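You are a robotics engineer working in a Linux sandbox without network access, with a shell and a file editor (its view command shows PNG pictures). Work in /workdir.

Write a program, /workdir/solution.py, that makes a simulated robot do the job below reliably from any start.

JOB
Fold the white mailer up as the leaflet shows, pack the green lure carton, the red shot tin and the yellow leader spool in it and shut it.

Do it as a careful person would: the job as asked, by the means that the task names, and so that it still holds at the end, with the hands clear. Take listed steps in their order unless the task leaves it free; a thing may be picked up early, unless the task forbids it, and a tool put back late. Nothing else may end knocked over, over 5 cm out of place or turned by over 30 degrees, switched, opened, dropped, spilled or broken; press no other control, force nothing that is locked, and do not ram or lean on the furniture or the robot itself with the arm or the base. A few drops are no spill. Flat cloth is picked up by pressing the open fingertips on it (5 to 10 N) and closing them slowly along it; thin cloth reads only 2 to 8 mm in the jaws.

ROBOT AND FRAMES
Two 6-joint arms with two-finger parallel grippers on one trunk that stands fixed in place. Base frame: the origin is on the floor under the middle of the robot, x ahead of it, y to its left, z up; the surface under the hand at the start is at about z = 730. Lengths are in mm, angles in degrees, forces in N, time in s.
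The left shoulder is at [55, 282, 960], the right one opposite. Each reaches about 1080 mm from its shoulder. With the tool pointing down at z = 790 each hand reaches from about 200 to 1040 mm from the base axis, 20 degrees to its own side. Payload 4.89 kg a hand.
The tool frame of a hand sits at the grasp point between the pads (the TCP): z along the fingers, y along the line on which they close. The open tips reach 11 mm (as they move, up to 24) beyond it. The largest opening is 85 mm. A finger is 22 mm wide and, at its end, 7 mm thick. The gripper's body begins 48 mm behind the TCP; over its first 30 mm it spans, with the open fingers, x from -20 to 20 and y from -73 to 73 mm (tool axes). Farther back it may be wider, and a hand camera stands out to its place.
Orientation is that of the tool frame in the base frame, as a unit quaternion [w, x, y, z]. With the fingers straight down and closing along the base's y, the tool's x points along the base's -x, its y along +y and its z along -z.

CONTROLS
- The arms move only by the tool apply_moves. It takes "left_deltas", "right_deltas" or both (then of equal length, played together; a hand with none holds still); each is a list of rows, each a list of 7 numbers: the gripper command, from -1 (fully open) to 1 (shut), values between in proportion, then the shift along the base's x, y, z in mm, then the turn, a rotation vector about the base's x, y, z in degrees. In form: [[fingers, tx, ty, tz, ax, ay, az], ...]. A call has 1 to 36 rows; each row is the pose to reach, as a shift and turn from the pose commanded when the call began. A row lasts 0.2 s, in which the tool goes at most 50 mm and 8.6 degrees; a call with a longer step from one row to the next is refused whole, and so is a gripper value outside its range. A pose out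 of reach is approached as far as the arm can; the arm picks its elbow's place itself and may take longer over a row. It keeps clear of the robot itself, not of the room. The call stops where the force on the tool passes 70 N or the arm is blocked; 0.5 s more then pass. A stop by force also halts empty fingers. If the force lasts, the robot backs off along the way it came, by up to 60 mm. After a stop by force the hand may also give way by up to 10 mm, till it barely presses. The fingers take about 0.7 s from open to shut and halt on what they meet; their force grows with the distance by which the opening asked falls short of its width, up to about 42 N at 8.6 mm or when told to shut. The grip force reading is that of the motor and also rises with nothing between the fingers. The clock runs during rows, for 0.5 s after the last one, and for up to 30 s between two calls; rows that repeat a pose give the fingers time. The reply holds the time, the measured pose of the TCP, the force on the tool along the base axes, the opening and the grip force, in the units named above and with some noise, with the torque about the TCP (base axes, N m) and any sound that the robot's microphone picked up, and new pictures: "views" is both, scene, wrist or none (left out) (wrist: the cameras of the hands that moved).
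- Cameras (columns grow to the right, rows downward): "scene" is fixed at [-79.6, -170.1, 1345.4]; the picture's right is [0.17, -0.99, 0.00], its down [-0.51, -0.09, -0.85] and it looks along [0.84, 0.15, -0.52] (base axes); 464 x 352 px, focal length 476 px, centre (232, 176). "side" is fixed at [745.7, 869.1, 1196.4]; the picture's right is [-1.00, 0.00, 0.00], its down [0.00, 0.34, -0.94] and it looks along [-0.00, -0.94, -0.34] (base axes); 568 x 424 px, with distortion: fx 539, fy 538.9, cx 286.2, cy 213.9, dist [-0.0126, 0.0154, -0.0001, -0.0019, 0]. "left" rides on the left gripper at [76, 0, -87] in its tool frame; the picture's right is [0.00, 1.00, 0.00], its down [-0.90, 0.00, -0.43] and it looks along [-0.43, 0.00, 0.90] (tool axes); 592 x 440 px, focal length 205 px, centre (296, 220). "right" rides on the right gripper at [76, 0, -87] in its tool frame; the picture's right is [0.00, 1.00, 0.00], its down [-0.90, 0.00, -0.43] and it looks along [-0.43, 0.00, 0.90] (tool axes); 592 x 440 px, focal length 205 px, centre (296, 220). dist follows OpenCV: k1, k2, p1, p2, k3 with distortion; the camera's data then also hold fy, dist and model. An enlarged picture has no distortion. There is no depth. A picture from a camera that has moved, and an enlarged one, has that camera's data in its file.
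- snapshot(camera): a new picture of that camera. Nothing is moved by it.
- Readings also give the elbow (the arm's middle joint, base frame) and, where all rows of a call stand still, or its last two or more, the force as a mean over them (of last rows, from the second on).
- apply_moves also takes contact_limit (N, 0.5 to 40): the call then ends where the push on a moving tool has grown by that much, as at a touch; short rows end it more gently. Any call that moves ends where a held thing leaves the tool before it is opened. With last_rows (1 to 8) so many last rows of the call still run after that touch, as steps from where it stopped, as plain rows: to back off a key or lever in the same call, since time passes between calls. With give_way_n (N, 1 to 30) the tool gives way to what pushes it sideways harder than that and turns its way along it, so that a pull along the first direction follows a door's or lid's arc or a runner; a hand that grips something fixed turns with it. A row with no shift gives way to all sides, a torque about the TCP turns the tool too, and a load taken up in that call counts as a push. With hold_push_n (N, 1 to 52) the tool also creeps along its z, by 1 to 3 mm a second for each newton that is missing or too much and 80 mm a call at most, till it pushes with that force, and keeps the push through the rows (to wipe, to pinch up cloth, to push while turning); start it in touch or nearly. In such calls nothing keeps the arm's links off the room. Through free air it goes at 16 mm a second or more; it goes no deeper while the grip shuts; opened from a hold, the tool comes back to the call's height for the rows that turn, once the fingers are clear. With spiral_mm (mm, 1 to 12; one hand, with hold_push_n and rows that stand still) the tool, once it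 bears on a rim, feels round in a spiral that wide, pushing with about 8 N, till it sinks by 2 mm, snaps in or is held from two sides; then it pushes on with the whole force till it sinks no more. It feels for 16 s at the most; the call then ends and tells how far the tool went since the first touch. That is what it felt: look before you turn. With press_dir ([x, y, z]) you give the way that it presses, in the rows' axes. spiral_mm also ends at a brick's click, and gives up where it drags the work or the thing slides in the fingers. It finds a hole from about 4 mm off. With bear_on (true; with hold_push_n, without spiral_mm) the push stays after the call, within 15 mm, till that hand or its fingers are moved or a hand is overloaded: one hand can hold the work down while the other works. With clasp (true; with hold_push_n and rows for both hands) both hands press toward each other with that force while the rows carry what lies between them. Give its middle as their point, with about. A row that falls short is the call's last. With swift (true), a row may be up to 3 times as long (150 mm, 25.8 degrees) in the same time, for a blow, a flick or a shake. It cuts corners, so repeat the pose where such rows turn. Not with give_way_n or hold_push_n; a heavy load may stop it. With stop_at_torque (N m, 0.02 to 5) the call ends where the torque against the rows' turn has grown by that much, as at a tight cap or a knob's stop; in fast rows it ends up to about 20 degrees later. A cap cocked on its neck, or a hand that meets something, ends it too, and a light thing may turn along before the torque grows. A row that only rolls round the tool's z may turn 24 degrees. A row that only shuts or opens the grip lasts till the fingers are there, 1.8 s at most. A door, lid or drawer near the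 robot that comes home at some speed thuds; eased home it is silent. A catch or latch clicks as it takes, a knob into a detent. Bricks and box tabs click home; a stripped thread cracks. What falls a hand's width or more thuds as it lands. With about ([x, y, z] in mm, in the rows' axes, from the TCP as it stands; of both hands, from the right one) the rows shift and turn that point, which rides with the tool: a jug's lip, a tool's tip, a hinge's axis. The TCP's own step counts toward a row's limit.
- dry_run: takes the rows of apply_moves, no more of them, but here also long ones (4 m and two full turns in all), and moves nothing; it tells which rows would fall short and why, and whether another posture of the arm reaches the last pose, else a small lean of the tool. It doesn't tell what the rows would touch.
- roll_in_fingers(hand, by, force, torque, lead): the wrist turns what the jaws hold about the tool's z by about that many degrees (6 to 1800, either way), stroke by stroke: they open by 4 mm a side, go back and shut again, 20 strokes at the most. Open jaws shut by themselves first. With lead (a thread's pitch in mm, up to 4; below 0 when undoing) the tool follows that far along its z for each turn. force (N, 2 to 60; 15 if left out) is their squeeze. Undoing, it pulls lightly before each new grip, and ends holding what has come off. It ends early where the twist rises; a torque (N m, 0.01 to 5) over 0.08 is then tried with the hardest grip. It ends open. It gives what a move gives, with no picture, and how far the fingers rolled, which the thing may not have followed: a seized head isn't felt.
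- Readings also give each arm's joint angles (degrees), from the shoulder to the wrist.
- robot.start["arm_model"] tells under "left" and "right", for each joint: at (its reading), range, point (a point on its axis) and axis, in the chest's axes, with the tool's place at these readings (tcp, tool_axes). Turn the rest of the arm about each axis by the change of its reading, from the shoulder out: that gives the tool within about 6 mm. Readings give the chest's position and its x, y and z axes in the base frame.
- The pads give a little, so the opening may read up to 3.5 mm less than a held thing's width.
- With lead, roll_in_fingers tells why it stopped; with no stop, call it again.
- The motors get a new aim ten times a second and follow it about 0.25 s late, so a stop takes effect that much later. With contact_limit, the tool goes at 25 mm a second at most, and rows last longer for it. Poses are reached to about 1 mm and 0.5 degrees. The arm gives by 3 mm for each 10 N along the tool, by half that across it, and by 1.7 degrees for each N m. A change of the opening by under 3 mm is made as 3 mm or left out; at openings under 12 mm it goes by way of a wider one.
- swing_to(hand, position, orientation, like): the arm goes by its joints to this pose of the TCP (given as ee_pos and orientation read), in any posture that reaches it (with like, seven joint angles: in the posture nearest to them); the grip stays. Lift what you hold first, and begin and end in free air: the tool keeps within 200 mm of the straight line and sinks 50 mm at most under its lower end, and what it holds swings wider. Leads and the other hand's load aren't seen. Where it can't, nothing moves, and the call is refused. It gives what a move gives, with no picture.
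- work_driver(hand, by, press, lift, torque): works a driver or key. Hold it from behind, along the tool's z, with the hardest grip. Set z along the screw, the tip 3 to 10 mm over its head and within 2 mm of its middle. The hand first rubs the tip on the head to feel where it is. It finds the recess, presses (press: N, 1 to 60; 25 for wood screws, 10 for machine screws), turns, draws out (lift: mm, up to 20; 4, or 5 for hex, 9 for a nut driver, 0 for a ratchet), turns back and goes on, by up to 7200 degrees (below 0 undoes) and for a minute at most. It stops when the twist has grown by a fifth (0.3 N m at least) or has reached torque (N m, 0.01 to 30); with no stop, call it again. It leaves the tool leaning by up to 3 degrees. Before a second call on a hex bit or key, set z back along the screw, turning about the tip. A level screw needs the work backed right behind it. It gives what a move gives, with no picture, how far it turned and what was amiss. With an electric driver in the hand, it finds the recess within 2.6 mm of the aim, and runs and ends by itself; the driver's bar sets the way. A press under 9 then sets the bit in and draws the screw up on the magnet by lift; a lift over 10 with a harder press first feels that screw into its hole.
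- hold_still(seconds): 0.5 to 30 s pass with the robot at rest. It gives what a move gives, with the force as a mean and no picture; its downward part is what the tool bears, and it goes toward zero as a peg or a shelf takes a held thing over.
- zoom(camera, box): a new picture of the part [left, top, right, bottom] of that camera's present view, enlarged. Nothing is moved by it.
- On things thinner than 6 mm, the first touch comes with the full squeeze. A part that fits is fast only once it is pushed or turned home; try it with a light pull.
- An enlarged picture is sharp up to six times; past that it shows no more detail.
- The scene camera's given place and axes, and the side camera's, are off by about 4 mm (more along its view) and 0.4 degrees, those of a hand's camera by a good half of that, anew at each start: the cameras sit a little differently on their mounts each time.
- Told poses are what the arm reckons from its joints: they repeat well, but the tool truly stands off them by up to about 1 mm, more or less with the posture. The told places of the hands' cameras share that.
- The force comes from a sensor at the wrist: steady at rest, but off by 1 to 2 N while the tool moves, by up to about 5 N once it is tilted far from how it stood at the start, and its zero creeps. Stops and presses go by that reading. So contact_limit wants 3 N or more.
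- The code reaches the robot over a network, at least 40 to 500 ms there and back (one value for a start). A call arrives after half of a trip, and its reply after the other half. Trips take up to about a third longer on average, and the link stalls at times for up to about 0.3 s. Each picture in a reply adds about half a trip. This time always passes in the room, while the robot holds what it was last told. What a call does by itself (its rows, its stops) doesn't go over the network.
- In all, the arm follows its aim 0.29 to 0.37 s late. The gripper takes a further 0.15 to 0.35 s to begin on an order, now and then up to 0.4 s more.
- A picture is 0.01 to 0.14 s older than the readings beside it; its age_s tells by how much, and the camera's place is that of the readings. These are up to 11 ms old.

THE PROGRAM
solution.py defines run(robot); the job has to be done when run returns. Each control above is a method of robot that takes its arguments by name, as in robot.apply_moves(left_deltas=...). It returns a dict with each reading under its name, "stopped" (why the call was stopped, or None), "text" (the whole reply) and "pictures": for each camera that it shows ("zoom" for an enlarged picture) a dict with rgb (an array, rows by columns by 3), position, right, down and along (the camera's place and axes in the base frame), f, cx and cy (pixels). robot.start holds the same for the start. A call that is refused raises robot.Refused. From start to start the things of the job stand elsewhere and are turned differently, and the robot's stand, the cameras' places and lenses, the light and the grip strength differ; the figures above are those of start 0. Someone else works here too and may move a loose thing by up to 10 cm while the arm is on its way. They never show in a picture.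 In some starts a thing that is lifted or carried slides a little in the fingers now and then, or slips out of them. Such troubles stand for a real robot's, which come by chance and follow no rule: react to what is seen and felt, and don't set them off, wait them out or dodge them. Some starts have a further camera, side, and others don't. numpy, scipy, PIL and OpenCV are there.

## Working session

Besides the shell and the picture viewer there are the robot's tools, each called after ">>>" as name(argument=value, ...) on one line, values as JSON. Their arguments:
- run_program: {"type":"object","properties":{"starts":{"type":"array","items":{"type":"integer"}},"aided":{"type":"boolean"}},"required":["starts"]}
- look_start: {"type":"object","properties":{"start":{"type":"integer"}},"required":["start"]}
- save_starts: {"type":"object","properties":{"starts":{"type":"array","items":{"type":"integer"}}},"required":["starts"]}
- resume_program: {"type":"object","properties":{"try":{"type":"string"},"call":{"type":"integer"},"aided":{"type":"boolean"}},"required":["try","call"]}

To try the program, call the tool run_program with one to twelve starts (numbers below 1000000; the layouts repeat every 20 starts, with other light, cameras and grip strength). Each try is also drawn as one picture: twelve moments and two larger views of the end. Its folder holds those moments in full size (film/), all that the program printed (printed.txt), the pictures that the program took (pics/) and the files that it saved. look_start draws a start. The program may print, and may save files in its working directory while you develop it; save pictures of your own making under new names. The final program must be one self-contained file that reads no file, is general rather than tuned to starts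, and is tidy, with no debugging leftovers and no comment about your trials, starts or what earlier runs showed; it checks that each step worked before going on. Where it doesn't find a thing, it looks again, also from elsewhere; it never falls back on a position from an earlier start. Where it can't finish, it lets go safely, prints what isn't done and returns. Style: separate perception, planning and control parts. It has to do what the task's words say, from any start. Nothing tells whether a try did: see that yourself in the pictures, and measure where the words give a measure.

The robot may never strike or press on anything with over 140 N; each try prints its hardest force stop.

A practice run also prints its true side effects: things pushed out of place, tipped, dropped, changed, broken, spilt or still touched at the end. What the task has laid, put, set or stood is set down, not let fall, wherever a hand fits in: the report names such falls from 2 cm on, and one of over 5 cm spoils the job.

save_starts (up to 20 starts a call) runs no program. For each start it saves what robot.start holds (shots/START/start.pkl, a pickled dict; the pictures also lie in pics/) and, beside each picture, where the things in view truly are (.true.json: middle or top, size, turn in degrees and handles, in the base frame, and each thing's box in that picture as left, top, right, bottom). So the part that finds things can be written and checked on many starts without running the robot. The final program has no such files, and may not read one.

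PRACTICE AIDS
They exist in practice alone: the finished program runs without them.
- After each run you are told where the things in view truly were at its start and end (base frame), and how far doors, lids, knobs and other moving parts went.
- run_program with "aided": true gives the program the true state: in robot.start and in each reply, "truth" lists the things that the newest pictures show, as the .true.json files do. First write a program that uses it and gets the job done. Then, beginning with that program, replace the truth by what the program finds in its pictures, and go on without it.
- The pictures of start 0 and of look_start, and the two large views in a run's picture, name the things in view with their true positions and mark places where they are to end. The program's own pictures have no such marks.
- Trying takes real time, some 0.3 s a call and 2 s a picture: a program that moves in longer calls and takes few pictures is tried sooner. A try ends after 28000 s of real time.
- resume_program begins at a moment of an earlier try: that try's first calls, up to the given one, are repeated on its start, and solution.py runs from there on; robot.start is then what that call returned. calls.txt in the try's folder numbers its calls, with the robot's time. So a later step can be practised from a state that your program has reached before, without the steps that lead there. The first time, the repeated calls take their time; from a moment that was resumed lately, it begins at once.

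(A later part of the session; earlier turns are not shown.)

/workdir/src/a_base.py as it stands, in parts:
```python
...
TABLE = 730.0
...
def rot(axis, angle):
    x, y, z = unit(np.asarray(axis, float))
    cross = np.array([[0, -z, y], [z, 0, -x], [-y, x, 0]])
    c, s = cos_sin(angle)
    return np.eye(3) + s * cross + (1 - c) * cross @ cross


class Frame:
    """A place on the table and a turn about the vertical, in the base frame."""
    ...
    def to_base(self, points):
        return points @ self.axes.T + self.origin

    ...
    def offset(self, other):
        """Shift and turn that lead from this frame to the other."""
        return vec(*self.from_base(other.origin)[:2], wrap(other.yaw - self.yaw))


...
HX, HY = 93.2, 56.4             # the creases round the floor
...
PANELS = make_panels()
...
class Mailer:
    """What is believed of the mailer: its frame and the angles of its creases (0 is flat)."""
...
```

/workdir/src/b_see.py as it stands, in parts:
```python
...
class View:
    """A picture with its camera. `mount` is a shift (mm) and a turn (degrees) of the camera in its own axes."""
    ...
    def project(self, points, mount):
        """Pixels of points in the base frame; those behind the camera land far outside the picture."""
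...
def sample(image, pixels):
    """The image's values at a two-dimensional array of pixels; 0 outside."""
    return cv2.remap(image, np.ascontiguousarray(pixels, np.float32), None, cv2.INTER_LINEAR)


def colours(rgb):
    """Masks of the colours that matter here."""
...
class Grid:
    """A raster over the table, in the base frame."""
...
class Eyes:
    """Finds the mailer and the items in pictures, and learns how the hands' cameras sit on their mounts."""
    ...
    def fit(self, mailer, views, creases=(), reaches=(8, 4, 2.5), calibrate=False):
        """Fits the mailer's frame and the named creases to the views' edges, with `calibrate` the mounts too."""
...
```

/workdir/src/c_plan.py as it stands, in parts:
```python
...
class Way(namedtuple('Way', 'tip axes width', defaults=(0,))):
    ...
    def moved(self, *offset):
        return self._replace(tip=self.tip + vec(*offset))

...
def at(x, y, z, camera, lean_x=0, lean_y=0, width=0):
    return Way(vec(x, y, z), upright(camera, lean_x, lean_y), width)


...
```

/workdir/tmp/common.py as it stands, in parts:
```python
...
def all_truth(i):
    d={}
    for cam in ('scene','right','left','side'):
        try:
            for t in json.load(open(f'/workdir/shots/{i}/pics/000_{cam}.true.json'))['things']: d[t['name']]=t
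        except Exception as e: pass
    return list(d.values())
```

>>> run_program(starts=[0,4,5,7,9,12,13,16], aided=true)

```text
start 0: the program ran to its end; ended at 14 s after 13 calls; force stops 0; side effects: none; picture: runs/042_start0/film.png
truly, at the start (base frame, mm): white mailer middle [574.0, -135.0, 731.0], turned -149.0 degrees; green lure carton middle [860.0, 20.0, 738.0], turned -148.0 degrees; white mailer inside top [576.0, -138.0, 733.0], turned -149.0 degrees; red shot tin middle [820.0, 127.0, 738.0], turned 2.0 degrees; yellow leader spool middle [946.0, 145.0, 738.0], turned 161.0 degrees; white mailer right lid wing middle [573.0, -339.0, 731.0], turned to 0.0 degrees (shut 90.0, open 0.0); white mailer lid middle [663.0, -285.0, 731.0], turned to -0.0 degrees (shut 90.0, open 0.0); white mailer right back ear middle [519.0, -268.0, 731.0], turned to 0.0 degrees (shut 90.0, open 0.0); white mailer tuck flap middle [706.0, -356.0, 731.0], turned to -0.0 degrees (shut 90.0, open 0.0); white mailer back wall middle [619.0, -211.0, 731.0], turned to -0.0 degrees (shut 90.0, open 0.0); white mailer right outer wall middle [466.0, -199.0, 731.0], turned to -0.0 degrees (shut 90.0, open 0.0); white mailer right wall top middle [436.0, -217.0, 731.0], turned to 0.0 degrees (shut 90.0, open 0.0); white mailer left lid wing middle [754.0, -231.0, 731.0], turned to 0.0 degrees (shut 90.0, open 0.0); white mailer right inner wall middle [407.0, -235.0, 731.0], turned to 0.0 degrees (shut 90.0, open 0.0); white mailer left back ear middle [717.0, -150.0, 731.0], turned to 0.0 degrees (shut 90.0, open 0.0); white mailer left front ear middle [628.0, -2.0, 731.0], turned to -0.0 degrees (shut 90.0, open 0.0)
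truly, at the end (base frame, mm): white mailer middle [574.0, -135.0, 731.0], turned -149.0 degrees; green lure carton middle [860.0, 20.0, 738.0], turned -148.0 degrees; white mailer inside top [576.0, -138.0, 733.0], turned -149.0 degrees; red shot tin middle [820.0, 127.0, 738.0], turned 2.0 degrees; yellow leader spool middle [946.0, 145.0, 738.0], turned 161.0 degrees; white mailer front wall middle [529.0, -60.0, 731.0], turned to 0.0 degrees (shut 90.0, open 0.0); white mailer right outer wall middle [466.0, -199.0, 731.0], turned to -0.0 degrees (shut 90.0, open 0.0); white mailer right back ear middle [519.0, -268.0, 731.0], turned to 0.0 degrees (shut 90.0, open 0.0); white mailer back wall middle [619.0, -211.0, 731.0], turned to -0.0 degrees (shut 90.0, open 0.0); white mailer left front ear middle [628.0, -2.0, 731.0], turned to -0.0 degrees (shut 90.0, open 0.0); white mailer right wall top middle [436.0, -217.0, 731.0], turned to 0.0 degrees (shut 90.0, open 0.0); white mailer right front ear middle [430.0, -120.0, 731.0], turned to -0.0 degrees (shut 90.0, open 0.0); white mailer left outer wall middle [681.0, -71.0, 731.0], turned to -0.0 degrees (shut 90.0, open 0.0); white mailer right inner wall middle [407.0, -235.0, 731.0], turned to 0.0 degrees (shut 90.0, open 0.0); white mailer right lid wing middle [573.0, -339.0, 731.0], turned to 0.0 degrees (shut 90.0, open 0.0); white mailer lid middle [663.0, -285.0, 731.0], turned to -0.0 degrees (shut 90.0, open 0.0)
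truly, parts that move: white mailer right lid wing turns from 90 (shut) to 0 (open) degrees: 0 at the start, 0 to 0 on the way, 0 at the end; white mailer lid turns from 90 (shut) to 0 (open) degrees: -0 at the start, -0 to -0 on the way, -0 at the end; white mailer right back ear turns from 90 (shut) to 0 (open) degrees: 0 at the start, 0 to 0 on the way, 0 at the end; white mailer tuck flap turns from 90 (shut) to 0 (open) degrees: -0 at the start, -0 to -0 on the way, -0 at the end; white mailer back wall turns from 90 (shut) to 0 (open) degrees: -0 at the start, -0 to -0 on the way, -0 at the end; white mailer right outer wall turns from 90 (shut) to 0 (open) degrees: -0 at the start, -0 to -0 on the way, -0 at the end; white mailer right wall top turns from 90 (shut) to 0 (open) degrees: 0 at the start, 0 to 0 on the way, 0 at the end; white mailer left lid wing turns from 90 (shut) to 0 (open) degrees: 0 at the start, 0 to 0 on the way, 0 at the end
dict_keys(['stopped', 'text', 'taken', 'truth', 'pictures']) 14.0

start 4: the program ran to its end; ended at 16 s after 13 calls; force stops 0; side effects: none; picture: runs/042_start4/film.png
truly, at the start (base frame, mm): white mailer middle [490.0, -194.0, 731.0], turned -138.0 degrees; green lure carton middle [621.0, 53.0, 738.0], turned -7.0 degrees; white mailer inside top [493.0, -197.0, 733.0], turned -138.0 degrees; red shot tin middle [790.0, 111.0, 738.0], turned -151.0 degrees; yellow leader spool middle [735.0, 223.0, 738.0], turned 47.0 degrees; white mailer tuck flap middle [661.0, -386.0, 731.0], turned to 0.0 degrees (shut 90.0, open 0.0); white mailer lid middle [606.0, -324.0, 731.0], turned to -0.0 degrees (shut 90.0, open 0.0); white mailer right lid wing middle [528.0, -394.0, 731.0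], turned to 0.0 degrees (shut 90.0, open 0.0); white mailer left lid wing middle [685.0, -254.0, 731.0], turned to 0.0 degrees (shut 90.0, open 0.0); white mailer back wall middle [549.0, -259.0, 731.0], turned to -0.0 degrees (shut 90.0, open 0.0); white mailer right back ear middle [462.0, -335.0, 731.0], turned to 0.0 degrees (shut 90.0, open 0.0); white mailer left back ear middle [633.0, -182.0, 731.0], turned to 0.0 degrees (shut 90.0, open 0.0); reel foot middle [911.0, -532.0, 766.0], turned 45.0 degrees; leaflet middle [970.0, -270.0, 863.0], turned 45.0 degrees; red lead boot middle [740.0, -688.0, 754.0], turned -45.0 degrees; white mailer right outer wall middle [397.0, -277.0, 731.0], turned to -0.0 degrees (shut 90.0, open 0.0)
truly, at the end (base frame, mm): white mailer middle [490.0, -194.0, 731.0], turned -138.0 degrees; green lure carton middle [621.0, 53.0, 738.0], turned -7.0 degrees; white mailer inside top [493.0, -197.0, 733.0], turned -138.0 degrees; red shot tin middle [790.0, 111.0, 738.0], turned -151.0 degrees; yellow leader spool middle [735.0, 223.0, 738.0], turned 47.0 degrees; white mailer front wall middle [432.0, -128.0, 731.0], turned to 0.0 degrees (shut 90.0, open 0.0); white mailer right back ear middle [462.0, -335.0, 731.0], turned to 0.0 degrees (shut 90.0, open 0.0); white mailer back wall middle [549.0, -259.0, 731.0], turned to -0.0 degrees (shut 90.0, open 0.0); white mailer right outer wall middle [397.0, -277.0, 731.0], turned to -0.0 degrees (shut 90.0, open 0.0); white mailer left front ear middle [518.0, -52.0, 731.0], turned to -0.0 degrees (shut 90.0, open 0.0); white mailer right wall top middle [371.0, -300.0, 731.0], turned to 0.0 degrees (shut 90.0, open 0.0); white mailer left outer wall middle [583.0, -111.0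, 731.0], turned to -0.0 degrees (shut 90.0, open 0.0); white mailer right front ear middle [347.0, -205.0, 731.0], turned to -0.0 degrees (shut 90.0, open 0.0); white mailer right inner wall middle [345.0, -323.0, 731.0], turned to 0.0 degrees (shut 90.0, open 0.0); white mailer right lid wing middle [528.0, -394.0, 731.0], turned to 0.0 degrees (shut 90.0, open 0.0); white mailer lid middle [606.0, -324.0, 731.0], turned to -0.0 degrees (shut 90.0, open 0.0)
truly, parts that move: white mailer tuck flap turns from 90 (shut) to 0 (open) degrees: 0 at the start, 0 to 0 on the way, 0 at the end; white mailer lid turns from 90 (shut) to 0 (open) degrees: -0 at the start, -0 to -0 on the way, -0 at the end; white mailer right lid wing turns from 90 (shut) to 0 (open) degrees: 0 at the start, 0 to 0 on the way, 0 at the end; white mailer left lid wing turns from 90 (shut) to 0 (open) degrees: 0 at the start, 0 to 0 on the way, 0 at the end; white mailer back wall turns from 90 (shut) to 0 (open) degrees: -0 at the start, -0 to -0 on the way, -0 at the end; white mailer right back ear turns from 90 (shut) to 0 (open) degrees: 0 at the start, 0 to 0 on the way, 0 at the end; white mailer left back ear turns from 90 (shut) to 0 (open) degrees: 0 at the start, 0 to 0 on the way, 0 at the end; white mailer right outer wall turns from 90 (shut) to 0 (open) degrees: -0 at the start, -0 to -0 on the way, -0 at the end
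dict_keys(['stopped', 'text', 'taken', 'truth', 'pictures']) 15.0

start 5: the program ran to its end; ended at 16 s after 13 calls; force stops 0; side effects: none; picture: runs/042_start5/film.png
truly, at the start (base frame, mm): white mailer middle [672.0, -99.0, 731.0], turned -139.0 degrees; green lure carton middle [911.0, 47.0, 738.0], turned -42.0 degrees; white mailer inside top [674.0, -102.0, 733.0], turned -139.0 degrees; red shot tin middle [997.0, 63.0, 738.0], turned -123.0 degrees; yellow leader spool middle [983.0, 170.0, 738.0], turned 99.0 degrees; white mailer right wall top middle [550.0, -203.0, 731.0], turned to 0.0 degrees (shut 90.0, open 0.0); white mailer right outer wall middle [577.0, -180.0, 731.0], turned to -0.0 degrees (shut 90.0, open 0.0); white mailer right inner wall middle [524.0, -226.0, 731.0], turned to 0.0 degrees (shut 90.0, open 0.0); white mailer right back ear middle [641.0, -240.0, 731.0], turned to 0.0 degrees (shut 90.0, open 0.0); white mailer left front ear middle [702.0, 42.0, 731.0], turned to -0.0 degrees (shut 90.0, open 0.0); white mailer right front ear middle [528.0, -108.0, 731.0], turned to -0.0 degrees (shut 90.0, open 0.0); white mailer front wall middle [615.0, -32.0, 731.0], turned to -0.0 degrees (shut 90.0, open 0.0); white mailer right lid wing middle [706.0, -300.0, 731.0], turned to 0.0 degrees (shut 90.0, open 0.0); white mailer back wall middle [729.0, -166.0, 731.0], turned to -0.0 degrees (shut 90.0, open 0.0); white mailer lid middle [785.0, -231.0, 731.0], turned to -0.0 degrees (shut 90.0, open 0.0); white mailer left outer wall middle [767.0, -18.0, 731.0], turned to -0.0 degrees (shut 90.0, open 0.0)
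truly, at the end (base frame, mm): white mailer middle [672.0, -99.0, 731.0], turned -139.0 degrees; green lure carton middle [911.0, 47.0, 738.0], turned -42.0 degrees; white mailer inside top [674.0, -102.0, 733.0], turned -139.0 degrees; red shot tin middle [997.0, 63.0, 738.0], turned -123.0 degrees; yellow leader spool middle [983.0, 170.0, 738.0], turned 99.0 degrees; white mailer front wall middle [615.0, -32.0, 731.0], turned to -0.0 degrees (shut 90.0, open 0.0); white mailer right outer wall middle [577.0, -180.0, 731.0], turned to -0.0 degrees (shut 90.0, open 0.0); white mailer right back ear middle [641.0, -240.0, 731.0], turned to 0.0 degrees (shut 90.0, open 0.0); white mailer back wall middle [729.0, -166.0, 731.0], turned to -0.0 degrees (shut 90.0, open 0.0); white mailer left front ear middle [702.0, 42.0, 731.0], turned to -0.0 degrees (shut 90.0, open 0.0); white mailer right wall top middle [550.0, -203.0, 731.0], turned to 0.0 degrees (shut 90.0, open 0.0); white mailer right front ear middle [528.0, -108.0, 731.0], turned to -0.0 degrees (shut 90.0, open 0.0); white mailer right inner wall middle [524.0, -226.0, 731.0], turned to 0.0 degrees (shut 90.0, open 0.0); white mailer left outer wall middle [767.0, -18.0, 731.0], turned to -0.0 degrees (shut 90.0, open 0.0); white mailer right lid wing middle [706.0, -300.0, 731.0], turned to 0.0 degrees (shut 90.0, open 0.0); white mailer lid middle [785.0, -231.0, 731.0], turned to -0.0 degrees (shut 90.0, open 0.0)
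truly, parts that move: white mailer right wall top turns from 90 (shut) to 0 (open) degrees: 0 at the start, 0 to 0 on the way, 0 at the end; white mailer right outer wall turns from 90 (shut) to 0 (open) degrees: -0 at the start, -0 to -0 on the way, -0 at the end; white mailer right inner wall turns from 90 (shut) to 0 (open) degrees: 0 at the start, 0 to 0 on the way, 0 at the end; white mailer right back ear turns from 90 (shut) to 0 (open) degrees: 0 at the start, 0 to 0 on the way, 0 at the end; white mailer left front ear turns from 90 (shut) to 0 (open) degrees: -0 at the start, -0 to -0 on the way, -0 at the end; white mailer right front ear turns from 90 (shut) to 0 (open) degrees: -0 at the start, -0 to -0 on the way, -0 at the end; white mailer front wall turns from 90 (shut) to 0 (open) degrees: -0 at the start, -0 to -0 on the way, -0 at the end; white mailer right lid wing turns from 90 (shut) to 0 (open) degrees: 0 at the start, 0 to 0 on the way, 0 at the end
dict_keys(['stopped', 'text', 'taken', 'truth', 'pictures']) 15.2

start 7: the program ran to its end; ended at 15 s after 13 calls; force stops 0; side effects: none; picture: runs/042_start7/film.png
truly, at the start (base frame, mm): white mailer middle [621.0, -210.0, 731.0], turned -138.0 degrees; green lure carton middle [818.0, 62.0, 738.0], turned 112.0 degrees; white mailer inside top [624.0, -213.0, 733.0], turned -138.0 degrees; red shot tin middle [917.0, 183.0, 738.0], turned 143.0 degrees; yellow leader spool middle [691.0, 45.0, 738.0], turned 57.0 degrees; white mailer back wall middle [680.0, -276.0, 731.0], turned to -0.0 degrees (shut 90.0, open 0.0); white mailer right back ear middle [594.0, -352.0, 731.0], turned to 0.0 degrees (shut 90.0, open 0.0); white mailer right lid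 wing middle [660.0, -411.0, 731.0], turned to 0.0 degrees (shut 90.0, open 0.0); white mailer lid middle [738.0, -340.0, 731.0], turned to -0.0 degrees (shut 90.0, open 0.0); white mailer right outer wall middle [529.0, -294.0, 731.0], turned to -0.0 degrees (shut 90.0, open 0.0); white mailer tuck flap middle [794.0, -401.0, 731.0], turned to 0.0 degrees (shut 90.0, open 0.0); white mailer right wall top middle [503.0, -318.0, 731.0], turned to -0.0 degrees (shut 90.0, open 0.0); white mailer left lid wing middle [817.0, -270.0, 731.0], turned to 0.0 degrees (shut 90.0, open 0.0); white mailer left back ear middle [765.0, -198.0, 731.0], turned to 0.0 degrees (shut 90.0, open 0.0); white mailer right inner wall middle [477.0, -340.0, 731.0], turned to 0.0 degrees (shut 90.0, open 0.0); white mailer front wall middle [563.0, -145.0, 731.0], turned to 0.0 degrees (shut 90.0, open 0.0)
truly, at the end (base frame, mm): white mailer middle [621.0, -210.0, 731.0], turned -138.0 degrees; green lure carton middle [818.0, 62.0, 738.0], turned 112.0 degrees; white mailer inside top [624.0, -213.0, 733.0], turned -138.0 degrees; red shot tin middle [917.0, 183.0, 738.0], turned 143.0 degrees; yellow leader spool middle [691.0, 45.0, 738.0], turned 57.0 degrees; white mailer front wall middle [563.0, -145.0, 731.0], turned to 0.0 degrees (shut 90.0, open 0.0); white mailer right back ear middle [594.0, -352.0, 731.0], turned to 0.0 degrees (shut 90.0, open 0.0); white mailer right outer wall middle [529.0, -294.0, 731.0], turned to -0.0 degrees (shut 90.0, open 0.0); white mailer back wall middle [680.0, -276.0, 731.0], turned to -0.0 degrees (shut 90.0, open 0.0); white mailer left front ear middle [649.0, -69.0, 731.0], turned to -0.0 degrees (shut 90.0, open 0.0); white mailer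 right wall top middle [503.0, -318.0, 731.0], turned to -0.0 degrees (shut 90.0, open 0.0); white mailer right front ear middle [478.0, -223.0, 731.0], turned to -0.0 degrees (shut 90.0, open 0.0); white mailer left outer wall middle [714.0, -127.0, 731.0], turned to -0.0 degrees (shut 90.0, open 0.0); white mailer right inner wall middle [477.0, -340.0, 731.0], turned to 0.0 degrees (shut 90.0, open 0.0); white mailer right lid wing middle [660.0, -411.0, 731.0], turned to 0.0 degrees (shut 90.0, open 0.0); white mailer lid middle [738.0, -340.0, 731.0], turned to -0.0 degrees (shut 90.0, open 0.0)
truly, parts that move: white mailer back wall turns from 90 (shut) to 0 (open) degrees: -0 at the start, -0 to -0 on the way, -0 at the end; white mailer right back ear turns from 90 (shut) to 0 (open) degrees: 0 at the start, 0 to 0 on the way, 0 at the end; white mailer right lid wing turns from 90 (shut) to 0 (open) degrees: 0 at the start, 0 to 0 on the way, 0 at the end; white mailer lid turns from 90 (shut) to 0 (open) degrees: -0 at the start, -0 to -0 on the way, -0 at the end; white mailer right outer wall turns from 90 (shut) to 0 (open) degrees: -0 at the start, -0 to -0 on the way, -0 at the end; white mailer tuck flap turns from 90 (shut) to 0 (open) degrees: 0 at the start, 0 to 0 on the way, 0 at the end; white mailer right wall top turns from 90 (shut) to 0 (open) degrees: -0 at the start, -0 to -0 on the way, -0 at the end; white mailer left lid wing turns from 90 (shut) to 0 (open) degrees: 0 at the start, 0 to 0 on the way, 0 at the end
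dict_keys(['stopped', 'text', 'taken', 'truth', 'pictures']) 14.1

start 9: the program ran to its end; ended at 18 s after 13 calls; force stops 0; side effects: none; picture: runs/042_start9/film.png
truly, at the start (base frame, mm): white mailer middle [524.0, -110.0, 731.0], turned -129.0 degrees; green lure carton middle [796.0, 165.0, 738.0], turned 24.0 degrees; white mailer inside top [527.0, -112.0, 733.0], turned -129.0 degrees; red shot tin middle [891.0, 283.0, 738.0], turned -89.0 degrees; yellow leader spool middle [842.0, 57.0, 738.0], turned 61.0 degrees; white mailer right lid wing middle [594.0, -301.0, 731.0], turned to 0.0 degrees (shut 90.0, open 0.0); white mailer lid middle [660.0, -219.0, 731.0], turned to -0.0 degrees (shut 90.0, open 0.0); white mailer tuck flap middle [724.0, -271.0, 731.0], turned to -0.0 degrees (shut 90.0, open 0.0); white mailer right back ear middle [519.0, -253.0, 731.0], turned to 0.0 degrees (shut 90.0, open 0.0); white mailer back wall middle [593.0, -165.0, 731.0], turned to -0.0 degrees (shut 90.0, open 0.0); white mailer left lid wing middle [726.0, -138.0, 731.0], turned to 0.0 degrees (shut 90.0, open 0.0); white mailer right outer wall middle [445.0, -207.0, 731.0], turned to -0.0 degrees (shut 90.0, open 0.0); white mailer right wall top middle [424.0, -234.0, 731.0], turned to -0.0 degrees (shut 90.0, open 0.0); white mailer left back ear middle [664.0, -75.0, 731.0], turned to 0.0 degrees (shut 90.0, open 0.0); white mailer right inner wall middle [402.0, -260.0, 731.0], turned to 0.0 degrees (shut 90.0, open 0.0); white mailer left inner wall middle [646.0, 41.0, 731.0], turned to 0.0 degrees (shut 90.0, open 0.0)
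truly, at the end (base frame, mm): white mailer middle [524.0, -110.0, 731.0], turned -129.0 degrees; green lure carton middle [796.0, 165.0, 738.0], turned 24.0 degrees; white mailer inside top [527.0, -112.0, 733.0], turned -129.0 degrees; red shot tin middle [891.0, 283.0, 738.0], turned -89.0 degrees; yellow leader spool middle [842.0, 57.0, 738.0], turned 61.0 degrees; white mailer front wall middle [456.0, -54.0, 731.0], turned to -0.0 degrees (shut 90.0, open 0.0); white mailer right back ear middle [519.0, -253.0, 731.0], turned to 0.0 degrees (shut 90.0, open 0.0); white mailer right outer wall middle [445.0, -207.0, 731.0], turned to -0.0 degrees (shut 90.0, open 0.0); white mailer back wall middle [593.0, -165.0, 731.0], turned to -0.0 degrees (shut 90.0, open 0.0); white mailer left front ear middle [529.0, 34.0, 731.0], turned to -0.0 degrees (shut 90.0, open 0.0); white mailer right wall top middle [424.0, -234.0, 731.0], turned to -0.0 degrees (shut 90.0, open 0.0); white mailer left outer wall middle [603.0, -12.0, 731.0], turned to -0.0 degrees (shut 90.0, open 0.0); white mailer right inner wall middle [402.0, -260.0, 731.0], turned to 0.0 degrees (shut 90.0, open 0.0); white mailer right lid wing middle [594.0, -301.0, 731.0], turned to 0.0 degrees (shut 90.0, open 0.0); white mailer right front ear middle [384.0, -144.0, 731.0], turned to -0.0 degrees (shut 90.0, open 0.0); white mailer lid middle [660.0, -219.0, 731.0], turned to -0.0 degrees (shut 90.0, open 0.0)
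truly, parts that move: white mailer right lid wing turns from 90 (shut) to 0 (open) degrees: 0 at the start, 0 to 0 on the way, 0 at the end; white mailer lid turns from 90 (shut) to 0 (open) degrees: -0 at the start, -0 to -0 on the way, -0 at the end; white mailer tuck flap turns from 90 (shut) to 0 (open) degrees: -0 at the start, -0 to -0 on the way, -0 at the end; white mailer right back ear turns from 90 (shut) to 0 (open) degrees: 0 at the start, 0 to 0 on the way, 0 at the end; white mailer back wall turns from 90 (shut) to 0 (open) degrees: -0 at the start, -0 to -0 on the way, -0 at the end; white mailer left lid wing turns from 90 (shut) to 0 (open) degrees: 0 at the start, 0 to 0 on the way, 0 at the end; white mailer right outer wall turns from 90 (shut) to 0 (open) degrees: -0 at the start, -0 to -0 on the way, -0 at the end; white mailer right wall top turns from 90 (shut) to 0 (open) degrees: -0 at the start, -0 to -0 on the way, -0 at the end
dict_keys(['stopped', 'text', 'taken', 'truth', 'pictures']) 16.2

start 12: the program ran to its end; ended at 19 s after 13 calls; force stops 0; side effects: none; picture: runs/042_start12/film.png
truly, at the start (base frame, mm): white mailer middle [458.0, -162.0, 731.0], turned -127.0 degrees; green lure carton middle [697.0, 87.0, 738.0], turned -16.0 degrees; white mailer inside top [461.0, -164.0, 733.0], turned -127.0 degrees; red shot tin middle [750.0, -27.0, 738.0], turned 144.0 degrees; yellow leader spool middle [833.0, 61.0, 738.0], turned 64.0 degrees; white mailer right lid wing middle [534.0, -352.0, 731.0], turned to 0.0 degrees (shut 90.0, open 0.0); white mailer tuck flap middle [663.0, -317.0, 731.0], turned to -0.0 degrees (shut 90.0, open 0.0); white mailer lid middle [597.0, -267.0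, 731.0], turned to -0.0 degrees (shut 90.0, open 0.0); white mailer right back ear middle [458.0, -306.0, 731.0], turned to 0.0 degrees (shut 90.0, open 0.0); white mailer back wall middle [528.0, -215.0, 731.0], turned to -0.0 degrees (shut 90.0, open 0.0); white mailer left inner wall middle [575.0, -7.0, 731.0], turned to 0.0 degrees (shut 90.0, open 0.0); white mailer left lid wing middle [661.0, -184.0, 731.0], turned to 0.0 degrees (shut 90.0, open 0.0); white mailer right outer wall middle [383.0, -262.0, 731.0], turned to -0.0 degrees (shut 90.0, open 0.0); white mailer left wall top middle [555.0, -35.0, 731.0], turned to 0.0 degrees (shut 90.0, open 0.0); white mailer right wall top middle [362.0, -289.0, 731.0], turned to 0.0 degrees (shut 90.0, open 0.0); white mailer right inner wall middle [341.0, -317.0, 731.0], turned to 0.0 degrees (shut 90.0, open 0.0)
truly, at the end (base frame, mm): white mailer middle [458.0, -162.0, 731.0], turned -127.0 degrees; green lure carton middle [697.0, 87.0, 738.0], turned -16.0 degrees; white mailer inside top [461.0, -164.0, 733.0], turned -127.0 degrees; red shot tin middle [750.0, -27.0, 738.0], turned 144.0 degrees; yellow leader spool middle [833.0, 61.0, 738.0], turned 64.0 degrees; white mailer front wall middle [388.0, -109.0, 731.0], turned to -0.0 degrees (shut 90.0, open 0.0); white mailer right outer wall middle [383.0, -262.0, 731.0], turned to -0.0 degrees (shut 90.0, open 0.0); white mailer right back ear middle [458.0, -306.0, 731.0], turned to 0.0 degrees (shut 90.0, open 0.0); white mailer back wall middle [528.0, -215.0, 731.0], turned to -0.0 degrees (shut 90.0, open 0.0); white mailer left front ear middle [459.0, -18.0, 731.0], turned to -0.0 degrees (shut 90.0, open 0.0); white mailer right wall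 top middle [362.0, -289.0, 731.0], turned to 0.0 degrees (shut 90.0, open 0.0); white mailer right front ear middle [320.0, -201.0, 731.0], turned to -0.0 degrees (shut 90.0, open 0.0); white mailer left outer wall middle [534.0, -62.0, 731.0], turned to -0.0 degrees (shut 90.0, open 0.0); white mailer right inner wall middle [341.0, -317.0, 731.0], turned to 0.0 degrees (shut 90.0, open 0.0); white mailer right lid wing middle [534.0, -352.0, 731.0], turned to 0.0 degrees (shut 90.0, open 0.0); white mailer lid middle [597.0, -267.0, 731.0], turned to -0.0 degrees (shut 90.0, open 0.0)
truly, parts that move: white mailer right lid wing turns from 90 (shut) to 0 (open) degrees: 0 at the start, 0 to 0 on the way, 0 at the end; white mailer tuck flap turns from 90 (shut) to 0 (open) degrees: -0 at the start, -0 to -0 on the way, -0 at the end; white mailer lid turns from 90 (shut) to 0 (open) degrees: -0 at the start, -0 to -0 on the way, -0 at the end; white mailer right back ear turns from 90 (shut) to 0 (open) degrees: 0 at the start, 0 to 0 on the way, 0 at the end; white mailer back wall turns from 90 (shut) to 0 (open) degrees: -0 at the start, -0 to -0 on the way, -0 at the end; white mailer left inner wall turns from 90 (shut) to 0 (open) degrees: 0 at the start, 0 to 0 on the way, 0 at the end; white mailer left lid wing turns from 90 (shut) to 0 (open) degrees: 0 at the start, 0 to 0 on the way, 0 at the end; white mailer right outer wall turns from 90 (shut) to 0 (open) degrees: -0 at the start, -0 to -0 on the way, -0 at the end
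dict_keys(['stopped', 'text', 'taken', 'truth', 'pictures']) 16.8

start 13: the program ran to its end; ended at 17 s after 13 calls; force stops 0; side effects: none; picture: runs/042_start13/film.png
truly, at the start (base frame, mm): white mailer middle [610.0, -49.0, 731.0], turned -146.0 degrees; green lure carton middle [904.0, 83.0, 738.0], turned 41.0 degrees; white mailer inside top [612.0, -53.0, 733.0], turned -146.0 degrees; red shot tin middle [937.0, 296.0, 738.0], turned 56.0 degrees; yellow leader spool middle [870.0, 205.0, 738.0], turned -94.0 degrees; white mailer right lid wing middle [621.0, -253.0, 731.0], turned to 0.0 degrees (shut 90.0, open 0.0); white mailer right back ear middle [564.0, -186.0, 731.0], turned to 0.0 degrees (shut 90.0, open 0.0); white mailer lid middle [708.0, -193.0, 731.0], turned to -0.0 degrees (shut 90.0, open 0.0); white mailer back wall middle [659.0, -122.0, 731.0], turned to -0.0 degrees (shut 90.0, open 0.0); white mailer tuck flap middle [755.0, -262.0, 731.0], turned to -0.0 degrees (shut 90.0, open 0.0); white mailer right outer wall middle [506.0, -120.0, 731.0], turned to -0.0 degrees (shut 90.0, open 0.0); white mailer right wall top middle [478.0, -140.0, 731.0], turned to 0.0 degrees (shut 90.0, open 0.0); white mailer right inner wall middle [449.0, -159.0, 731.0], turned to 0.0 degrees (shut 90.0, open 0.0); white mailer left lid wing middle [795.0, -134.0, 731.0], turned to 0.0 degrees (shut 90.0, open 0.0); white mailer right front ear middle [466.0, -43.0, 731.0], turned to -0.0 degrees (shut 90.0, open 0.0); white mailer left back ear middle [753.0, -56.0, 731.0], turned to 0.0 degrees (shut 90.0, open 0.0)
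truly, at the end (base frame, mm): white mailer middle [610.0, -49.0, 731.0], turned -146.0 degrees; green lure carton middle [904.0, 83.0, 738.0], turned 41.0 degrees; white mailer inside top [612.0, -53.0, 733.0], turned -146.0 degrees; red shot tin middle [937.0, 296.0, 738.0], turned 56.0 degrees; yellow leader spool middle [870.0, 205.0, 738.0], turned -94.0 degrees; white mailer front wall middle [560.0, 23.0, 731.0], turned to 0.0 degrees (shut 90.0, open 0.0); white mailer right outer wall middle [506.0, -120.0, 731.0], turned to -0.0 degrees (shut 90.0, open 0.0); white mailer right back ear middle [564.0, -186.0, 731.0], turned to 0.0 degrees (shut 90.0, open 0.0); white mailer back wall middle [659.0, -122.0, 731.0], turned to -0.0 degrees (shut 90.0, open 0.0); white mailer left front ear middle [656.0, 87.0, 731.0], turned to -0.0 degrees (shut 90.0, open 0.0); white mailer right wall top middle [478.0, -140.0, 731.0], turned to 0.0 degrees (shut 90.0, open 0.0); white mailer right front ear middle [466.0, -43.0, 731.0], turned to -0.0 degrees (shut 90.0, open 0.0); white mailer left outer wall middle [713.0, 21.0, 731.0], turned to -0.0 degrees (shut 90.0, open 0.0); white mailer right inner wall middle [449.0, -159.0, 731.0], turned to 0.0 degrees (shut 90.0, open 0.0); white mailer right lid wing middle [621.0, -253.0, 731.0], turned to 0.0 degrees (shut 90.0, open 0.0); white mailer lid middle [708.0, -193.0, 731.0], turned to -0.0 degrees (shut 90.0, open 0.0)
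truly, parts that move: white mailer right lid wing turns from 90 (shut) to 0 (open) degrees: 0 at the start, 0 to 0 on the way, 0 at the end; white mailer right back ear turns from 90 (shut) to 0 (open) degrees: 0 at the start, 0 to 0 on the way, 0 at the end; white mailer lid turns from 90 (shut) to 0 (open) degrees: -0 at the start, -0 to -0 on the way, -0 at the end; white mailer back wall turns from 90 (shut) to 0 (open) degrees: -0 at the start, -0 to -0 on the way, -0 at the end; white mailer tuck flap turns from 90 (shut) to 0 (open) degrees: -0 at the start, -0 to -0 on the way, -0 at the end; white mailer right outer wall turns from 90 (shut) to 0 (open) degrees: -0 at the start, -0 to -0 on the way, -0 at the end; white mailer right wall top turns from 90 (shut) to 0 (open) degrees: 0 at the start, 0 to 0 on the way, 0 at the end; white mailer right inner wall turns from 90 (shut) to 0 (open) degrees: 0 at the start, 0 to 0 on the way, 0 at the end
dict_keys(['stopped', 'text', 'taken', 'truth', 'pictures']) 15.8

start 16: the program ran to its end; ended at 17 s after 13 calls; force stops 0; side effects: none; picture: runs/042_start16/film.png
truly, at the start (base frame, mm): white mailer middle [498.0, -184.0, 731.0], turned -158.0 degrees; green lure carton middle [610.0, 16.0, 738.0], turned -131.0 degrees; white mailer inside top [500.0, -188.0, 733.0], turned -158.0 degrees; red shot tin middle [722.0, 102.0, 738.0], turned 96.0 degrees; yellow leader spool middle [762.0, -38.0, 738.0], turned 145.0 degrees; white mailer lid middle [564.0, -346.0, 731.0], turned to -0.0 degrees (shut 90.0, open 0.0); white mailer tuck flap middle [595.0, -422.0, 731.0], turned to -0.0 degrees (shut 90.0, open 0.0); white mailer right lid wing middle [467.0, -386.0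, 731.0], turned to 0.0 degrees (shut 90.0, open 0.0); white mailer left lid wing middle [662.0, -306.0, 731.0], turned to 0.0 degrees (shut 90.0, open 0.0); white mailer back wall middle [531.0, -266.0, 731.0], turned to -0.0 degrees (shut 90.0, open 0.0); white mailer right back ear middle [424.0, -308.0, 731.0], turned to 0.0 degrees (shut 90.0, open 0.0); white mailer left back ear middle [637.0, -221.0, 731.0], turned to 0.0 degrees (shut 90.0, open 0.0); white mailer right outer wall middle [382.0, -232.0, 731.0], turned to -0.0 degrees (shut 90.0, open 0.0); white mailer left outer wall middle [614.0, -137.0, 731.0], turned to -0.0 degrees (shut 90.0, open 0.0); white mailer right wall top middle [350.0, -245.0, 731.0], turned to 0.0 degrees (shut 90.0, open 0.0); white mailer left wall top middle [646.0, -124.0, 731.0], turned to 0.0 degrees (shut 90.0, open 0.0)
truly, at the end (base frame, mm): white mailer middle [498.0, -184.0, 731.0], turned -158.0 degrees; green lure carton middle [610.0, 16.0, 738.0], turned -131.0 degrees; white mailer inside top [500.0, -188.0, 733.0], turned -158.0 degrees; red shot tin middle [722.0, 102.0, 738.0], turned 96.0 degrees; yellow leader spool middle [762.0, -38.0, 738.0], turned 145.0 degrees; white mailer front wall middle [465.0, -103.0, 731.0], turned to 0.0 degrees (shut 90.0, open 0.0); white mailer right outer wall middle [382.0, -232.0, 731.0], turned to -0.0 degrees (shut 90.0, open 0.0); white mailer right back ear middle [424.0, -308.0, 731.0], turned to 0.0 degrees (shut 90.0, open 0.0); white mailer back wall middle [531.0, -266.0, 731.0], turned to -0.0 degrees (shut 90.0, open 0.0); white mailer left front ear middle [572.0, -61.0, 731.0], turned to -0.0 degrees (shut 90.0, open 0.0); white mailer right wall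 top middle [350.0, -245.0, 731.0], turned to 0.0 degrees (shut 90.0, open 0.0); white mailer right front ear middle [359.0, -148.0, 731.0], turned to -0.0 degrees (shut 90.0, open 0.0); white mailer left outer wall middle [614.0, -137.0, 731.0], turned to -0.0 degrees (shut 90.0, open 0.0); white mailer right inner wall middle [318.0, -258.0, 731.0], turned to 0.0 degrees (shut 90.0, open 0.0); white mailer right lid wing middle [467.0, -386.0, 731.0], turned to 0.0 degrees (shut 90.0, open 0.0); white mailer lid middle [564.0, -346.0, 731.0], turned to -0.0 degrees (shut 90.0, open 0.0)
truly, parts that move: white mailer lid turns from 90 (shut) to 0 (open) degrees: -0 at the start, -0 to -0 on the way, -0 at the end; white mailer tuck flap turns from 90 (shut) to 0 (open) degrees: -0 at the start, -0 to -0 on the way, -0 at the end; white mailer right lid wing turns from 90 (shut) to 0 (open) degrees: 0 at the start, 0 to 0 on the way, 0 at the end; white mailer left lid wing turns from 90 (shut) to 0 (open) degrees: 0 at the start, 0 to 0 on the way, 0 at the end; white mailer back wall turns from 90 (shut) to 0 (open) degrees: -0 at the start, -0 to -0 on the way, -0 at the end; white mailer right back ear turns from 90 (shut) to 0 (open) degrees: 0 at the start, 0 to 0 on the way, 0 at the end; white mailer left back ear turns from 90 (shut) to 0 (open) degrees: 0 at the start, 0 to 0 on the way, 0 at the end; white mailer right outer wall turns from 90 (shut) to 0 (open) degrees: -0 at the start, -0 to -0 on the way, -0 at the end
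dict_keys(['stopped', 'text', 'taken', 'truth', 'pictures']) 16.0
```

```bash
cd /workdir; ls -lt --time-style=full-iso runs/*/survey.pkl
```

```text
-rw-r--r-- 1 agent agent 8749658 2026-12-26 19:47:23.763352578 +0000 runs/042_start9/survey.pkl
-rw-r--r-- 1 agent agent 8749653 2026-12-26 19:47:22.280877335 +0000 runs/042_start13/survey.pkl
-rw-r--r-- 1 agent agent 8749580 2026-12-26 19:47:20.168646174 +0000 runs/042_start16/survey.pkl
-rw-r--r-- 1 agent agent 8749589 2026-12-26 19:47:10.355352012 +0000 runs/042_start5/survey.pkl
-rw-r--r-- 1 agent agent 8749627 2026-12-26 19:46:11.279349520 +0000 runs/042_start12/survey.pkl
-rw-r--r-- 1 agent agent 8749614 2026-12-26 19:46:07.732000034 +0000 runs/042_start7/survey.pkl
-rw-r--r-- 1 agent agent 8749413 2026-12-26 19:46:07.301014675 +0000 runs/042_start4/survey.pkl
-rw-r--r-- 1 agent agent 8749655 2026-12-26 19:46:06.883349335 +0000 runs/042_start0/survey.pkl
```

```bash
cd /workdir && cat > tmp/ld.py <<'E'
import sys,pickle,time,glob; sys.path.insert(0,'tmp'); import common
from PIL import Image
for f in sorted(glob.glob('src/*.py')): exec(compile(open(f).read(),f,'exec'))
np.set_printoptions(precision=1,suppress=True,linewidth=220)
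def true_frame(things):
    P=[];B=[]
    for t in things:
        n=t['name']
        if n=='white mailer': P.append((0,0)); B.append(t['centre'][:2])
        elif 'pivot' in t and 'mailer' in n:
            loc={'lid':(0,119.4),'tuck flap':(0,229),'back wall':(0,HY),'front wall':(0,-HY),'right outer wall':(HX,0),'left outer wall':(-HX,0),'right wall top':(156.3,0),'left wall top':(-156.3,0),'right inner wall':(163,0),'left inner wall':(-163,0)}.get(n[13:])
            if loc: P.append(loc); B.append(t['pivot'][:2])
    P=np.array(P,float);B=np.array(B,float);a=P-P.mean(0);b=B-B.mean(0)
    th=np.degrees(np.arctan2((a[:,0]*b[:,1]-a[:,1]*b[:,0]).sum(),(a*b).sum()))
    return Frame(*(B.mean(0)-rot(Z,th)[:2,:2]@P.mean(0)),th)
def survey(i):
    d=pickle.load(open(f'runs/042_start{i}/survey.pkl','rb'))
    V={('start',k):View(k,p) for k,p in d['start']['pictures'].items()}
    V.update({(t,c):View(c,p) for t,c,p in d['views']})
    th={t['name']:t for t in d['truth']+d['truth2']+common.all_truth(i)}
    return V,true_frame(th.values()),th
def sheet(ims,cols,path='tmp/o.jpg',w=480):
    ims=[cv2.resize(np.clip(i,0,255).astype(np.uint8),(w,int(w*ims[0].shape[0]/ims[0].shape[1])),interpolation=cv2.INTER_AREA) for i in ims]; ims+=[0*ims[0]]*(-len(ims)%cols)
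    Image.fromarray(np.vstack([np.hstack(ims[i:i+cols]) for i in range(0,len(ims),cols)])).save(path,quality=88)
S8=(0,4,5,7,9,12,13,16)
E
cat > tmp/t1.py <<'E'
exec(open('tmp/ld.py').read())
ims=[]
for i in (5,12):
    V,T,th=survey(i); ims+=[v.rgb for k,v in V.items() if k[0]!='start']
sheet(ims,4,w=440)
E
python3 tmp/t1.py
```

```text
(no output)
```

View /workdir/tmp/o.jpg

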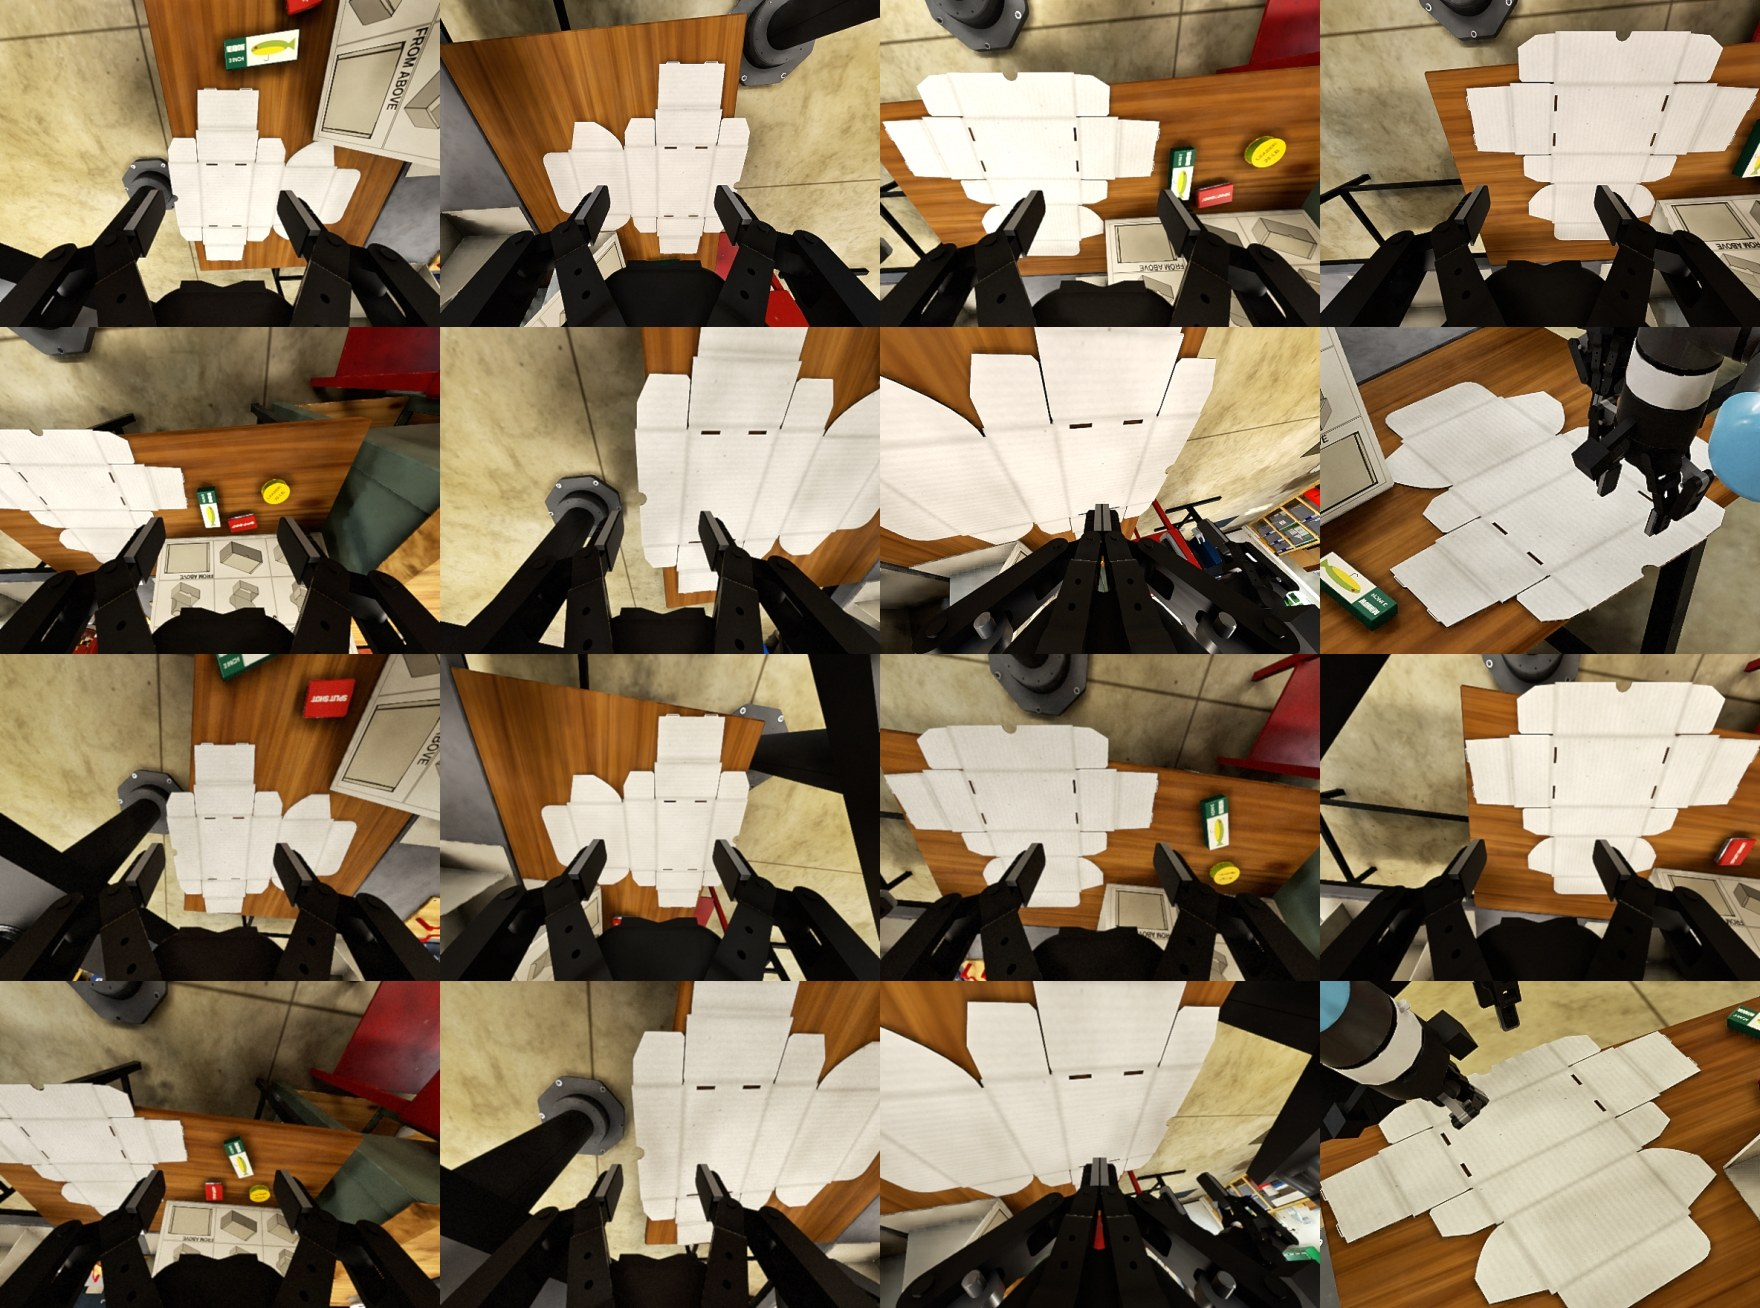

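```bash
cd /workdir && cat > tmp/t2.py <<'E'
exec(open('tmp/ld.py').read())
acc=[];fr=[]
for i in S8:
    V,T,th=survey(i); E=Eyes(); H=[v for k,v in V.items() if k[1] in('left','right') and k[0]!='hover']
    t=time.time(); m=E.fit(Mailer(T.moved(3,-3,1)),H,calibrate=True); t=time.time()-t
    h=E.fit(m,[V['hover','left']])
    print(i,T.offset(m.frame),T.offset(h.frame),E.mounts['left'],E.mounts['right'],round(t,1))
    g=Grid((-235,-130),(235,300),0.5); P=m.frame.to_base(g.at(3)-Z*TABLE)
    for k in (('s0','left'),('s0','right'),('s1','left'),('s1','right')):
        v=V[k]; im=sample(v.rgb,v.project(P,E.mounts[v.camera])); c=colours(im)
        acc.append((c['white']*1.,c['wood']*1.,im[...,2]/np.percentile(im[...,2],90)*(~c['dark']),1.*~c['dark']))
a=np.sum(acc,0); im=np.dstack([np.median([x[2] for x in acc],0)*230]*3).clip(0,255).astype(np.uint8)
im=cv2.resize(im,None,fx=2,fy=2,interpolation=cv2.INTER_CUBIC)
for p in PANELS.values(): cv2.polylines(im,[np.round(((np.array(p.outline)-(-235,-130))*4+.5)*16).astype(np.int32)],True,(255,0,0),1,cv2.LINE_AA,4)
Image.fromarray(im[::-1,:1100]).save('tmp/o.jpg',quality=90)
E
python3 tmp/t2.py
```

```text
0 [-0.4 -0.4  0.2] [-0.1 -0.7  0. ] [ 0.8 -0.5 -0.6  0.2 -0.1 -0. ] [-0.3  0.8  1.7  0.  -0.  -0.3] 0.4
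4 [ 0.2 -0.7 -0. ] [-0.  -1.3 -0.1] [ 0.5 -3.1 -1.4  0.4  0.1  0.1] [ 1.9 -3.3  0.1 -0.  -0.  -0.2] 0.3
5 [ 0.8 -1.   0.1] [-0.2 -1.7  0.1] [-2.  -1.4  7.4 -0.  -0.   0. ] [-0.4  0.3 -0.2  0.1 -0.1 -0. ] 0.4
7 [-0.2 -0.8  0.2] [-1.  -1.3  0. ] [-1.5  0.3 -2.9 -0.1 -0.2 -0. ] [ 1.6 -2.8 -0.4 -0.1 -0.1  0.2] 0.3
9 [ 0.7 -0.6  0.1] [-0.1 -1.1 -0. ] [-1.3  1.7  0.9  0.1  0.2  0.3] [ 5.2 -1.6 -6.   0.1 -0.1 -0. ] 0.4
12 [-0.3 -0.3  0.1] [-0.2 -1.3 -0.1] [ 0.4  0.1  3.8  0.  -0.   0.1] [ 1.5  0.5  1.3  0.  -0.  -0.4] 0.3
13 [ 2.  -0.8 -0.3] [ 0.2 -1.4 -0.4] [-1.8 -0.1 -1.2  0.2 -0.   0.1] [ 0.5 -3.2  1.1 -0.  -0.3  0.1] 0.3
16 [-0.2 -0.1 -0.2] [ 0.1 -0.5 -0.2] [-0.6 -3.1  5.5  0.1  0.1 -0.1] [ 0.5  2.5  1.3  0.2 -0.1 -0.5] 0.4
```

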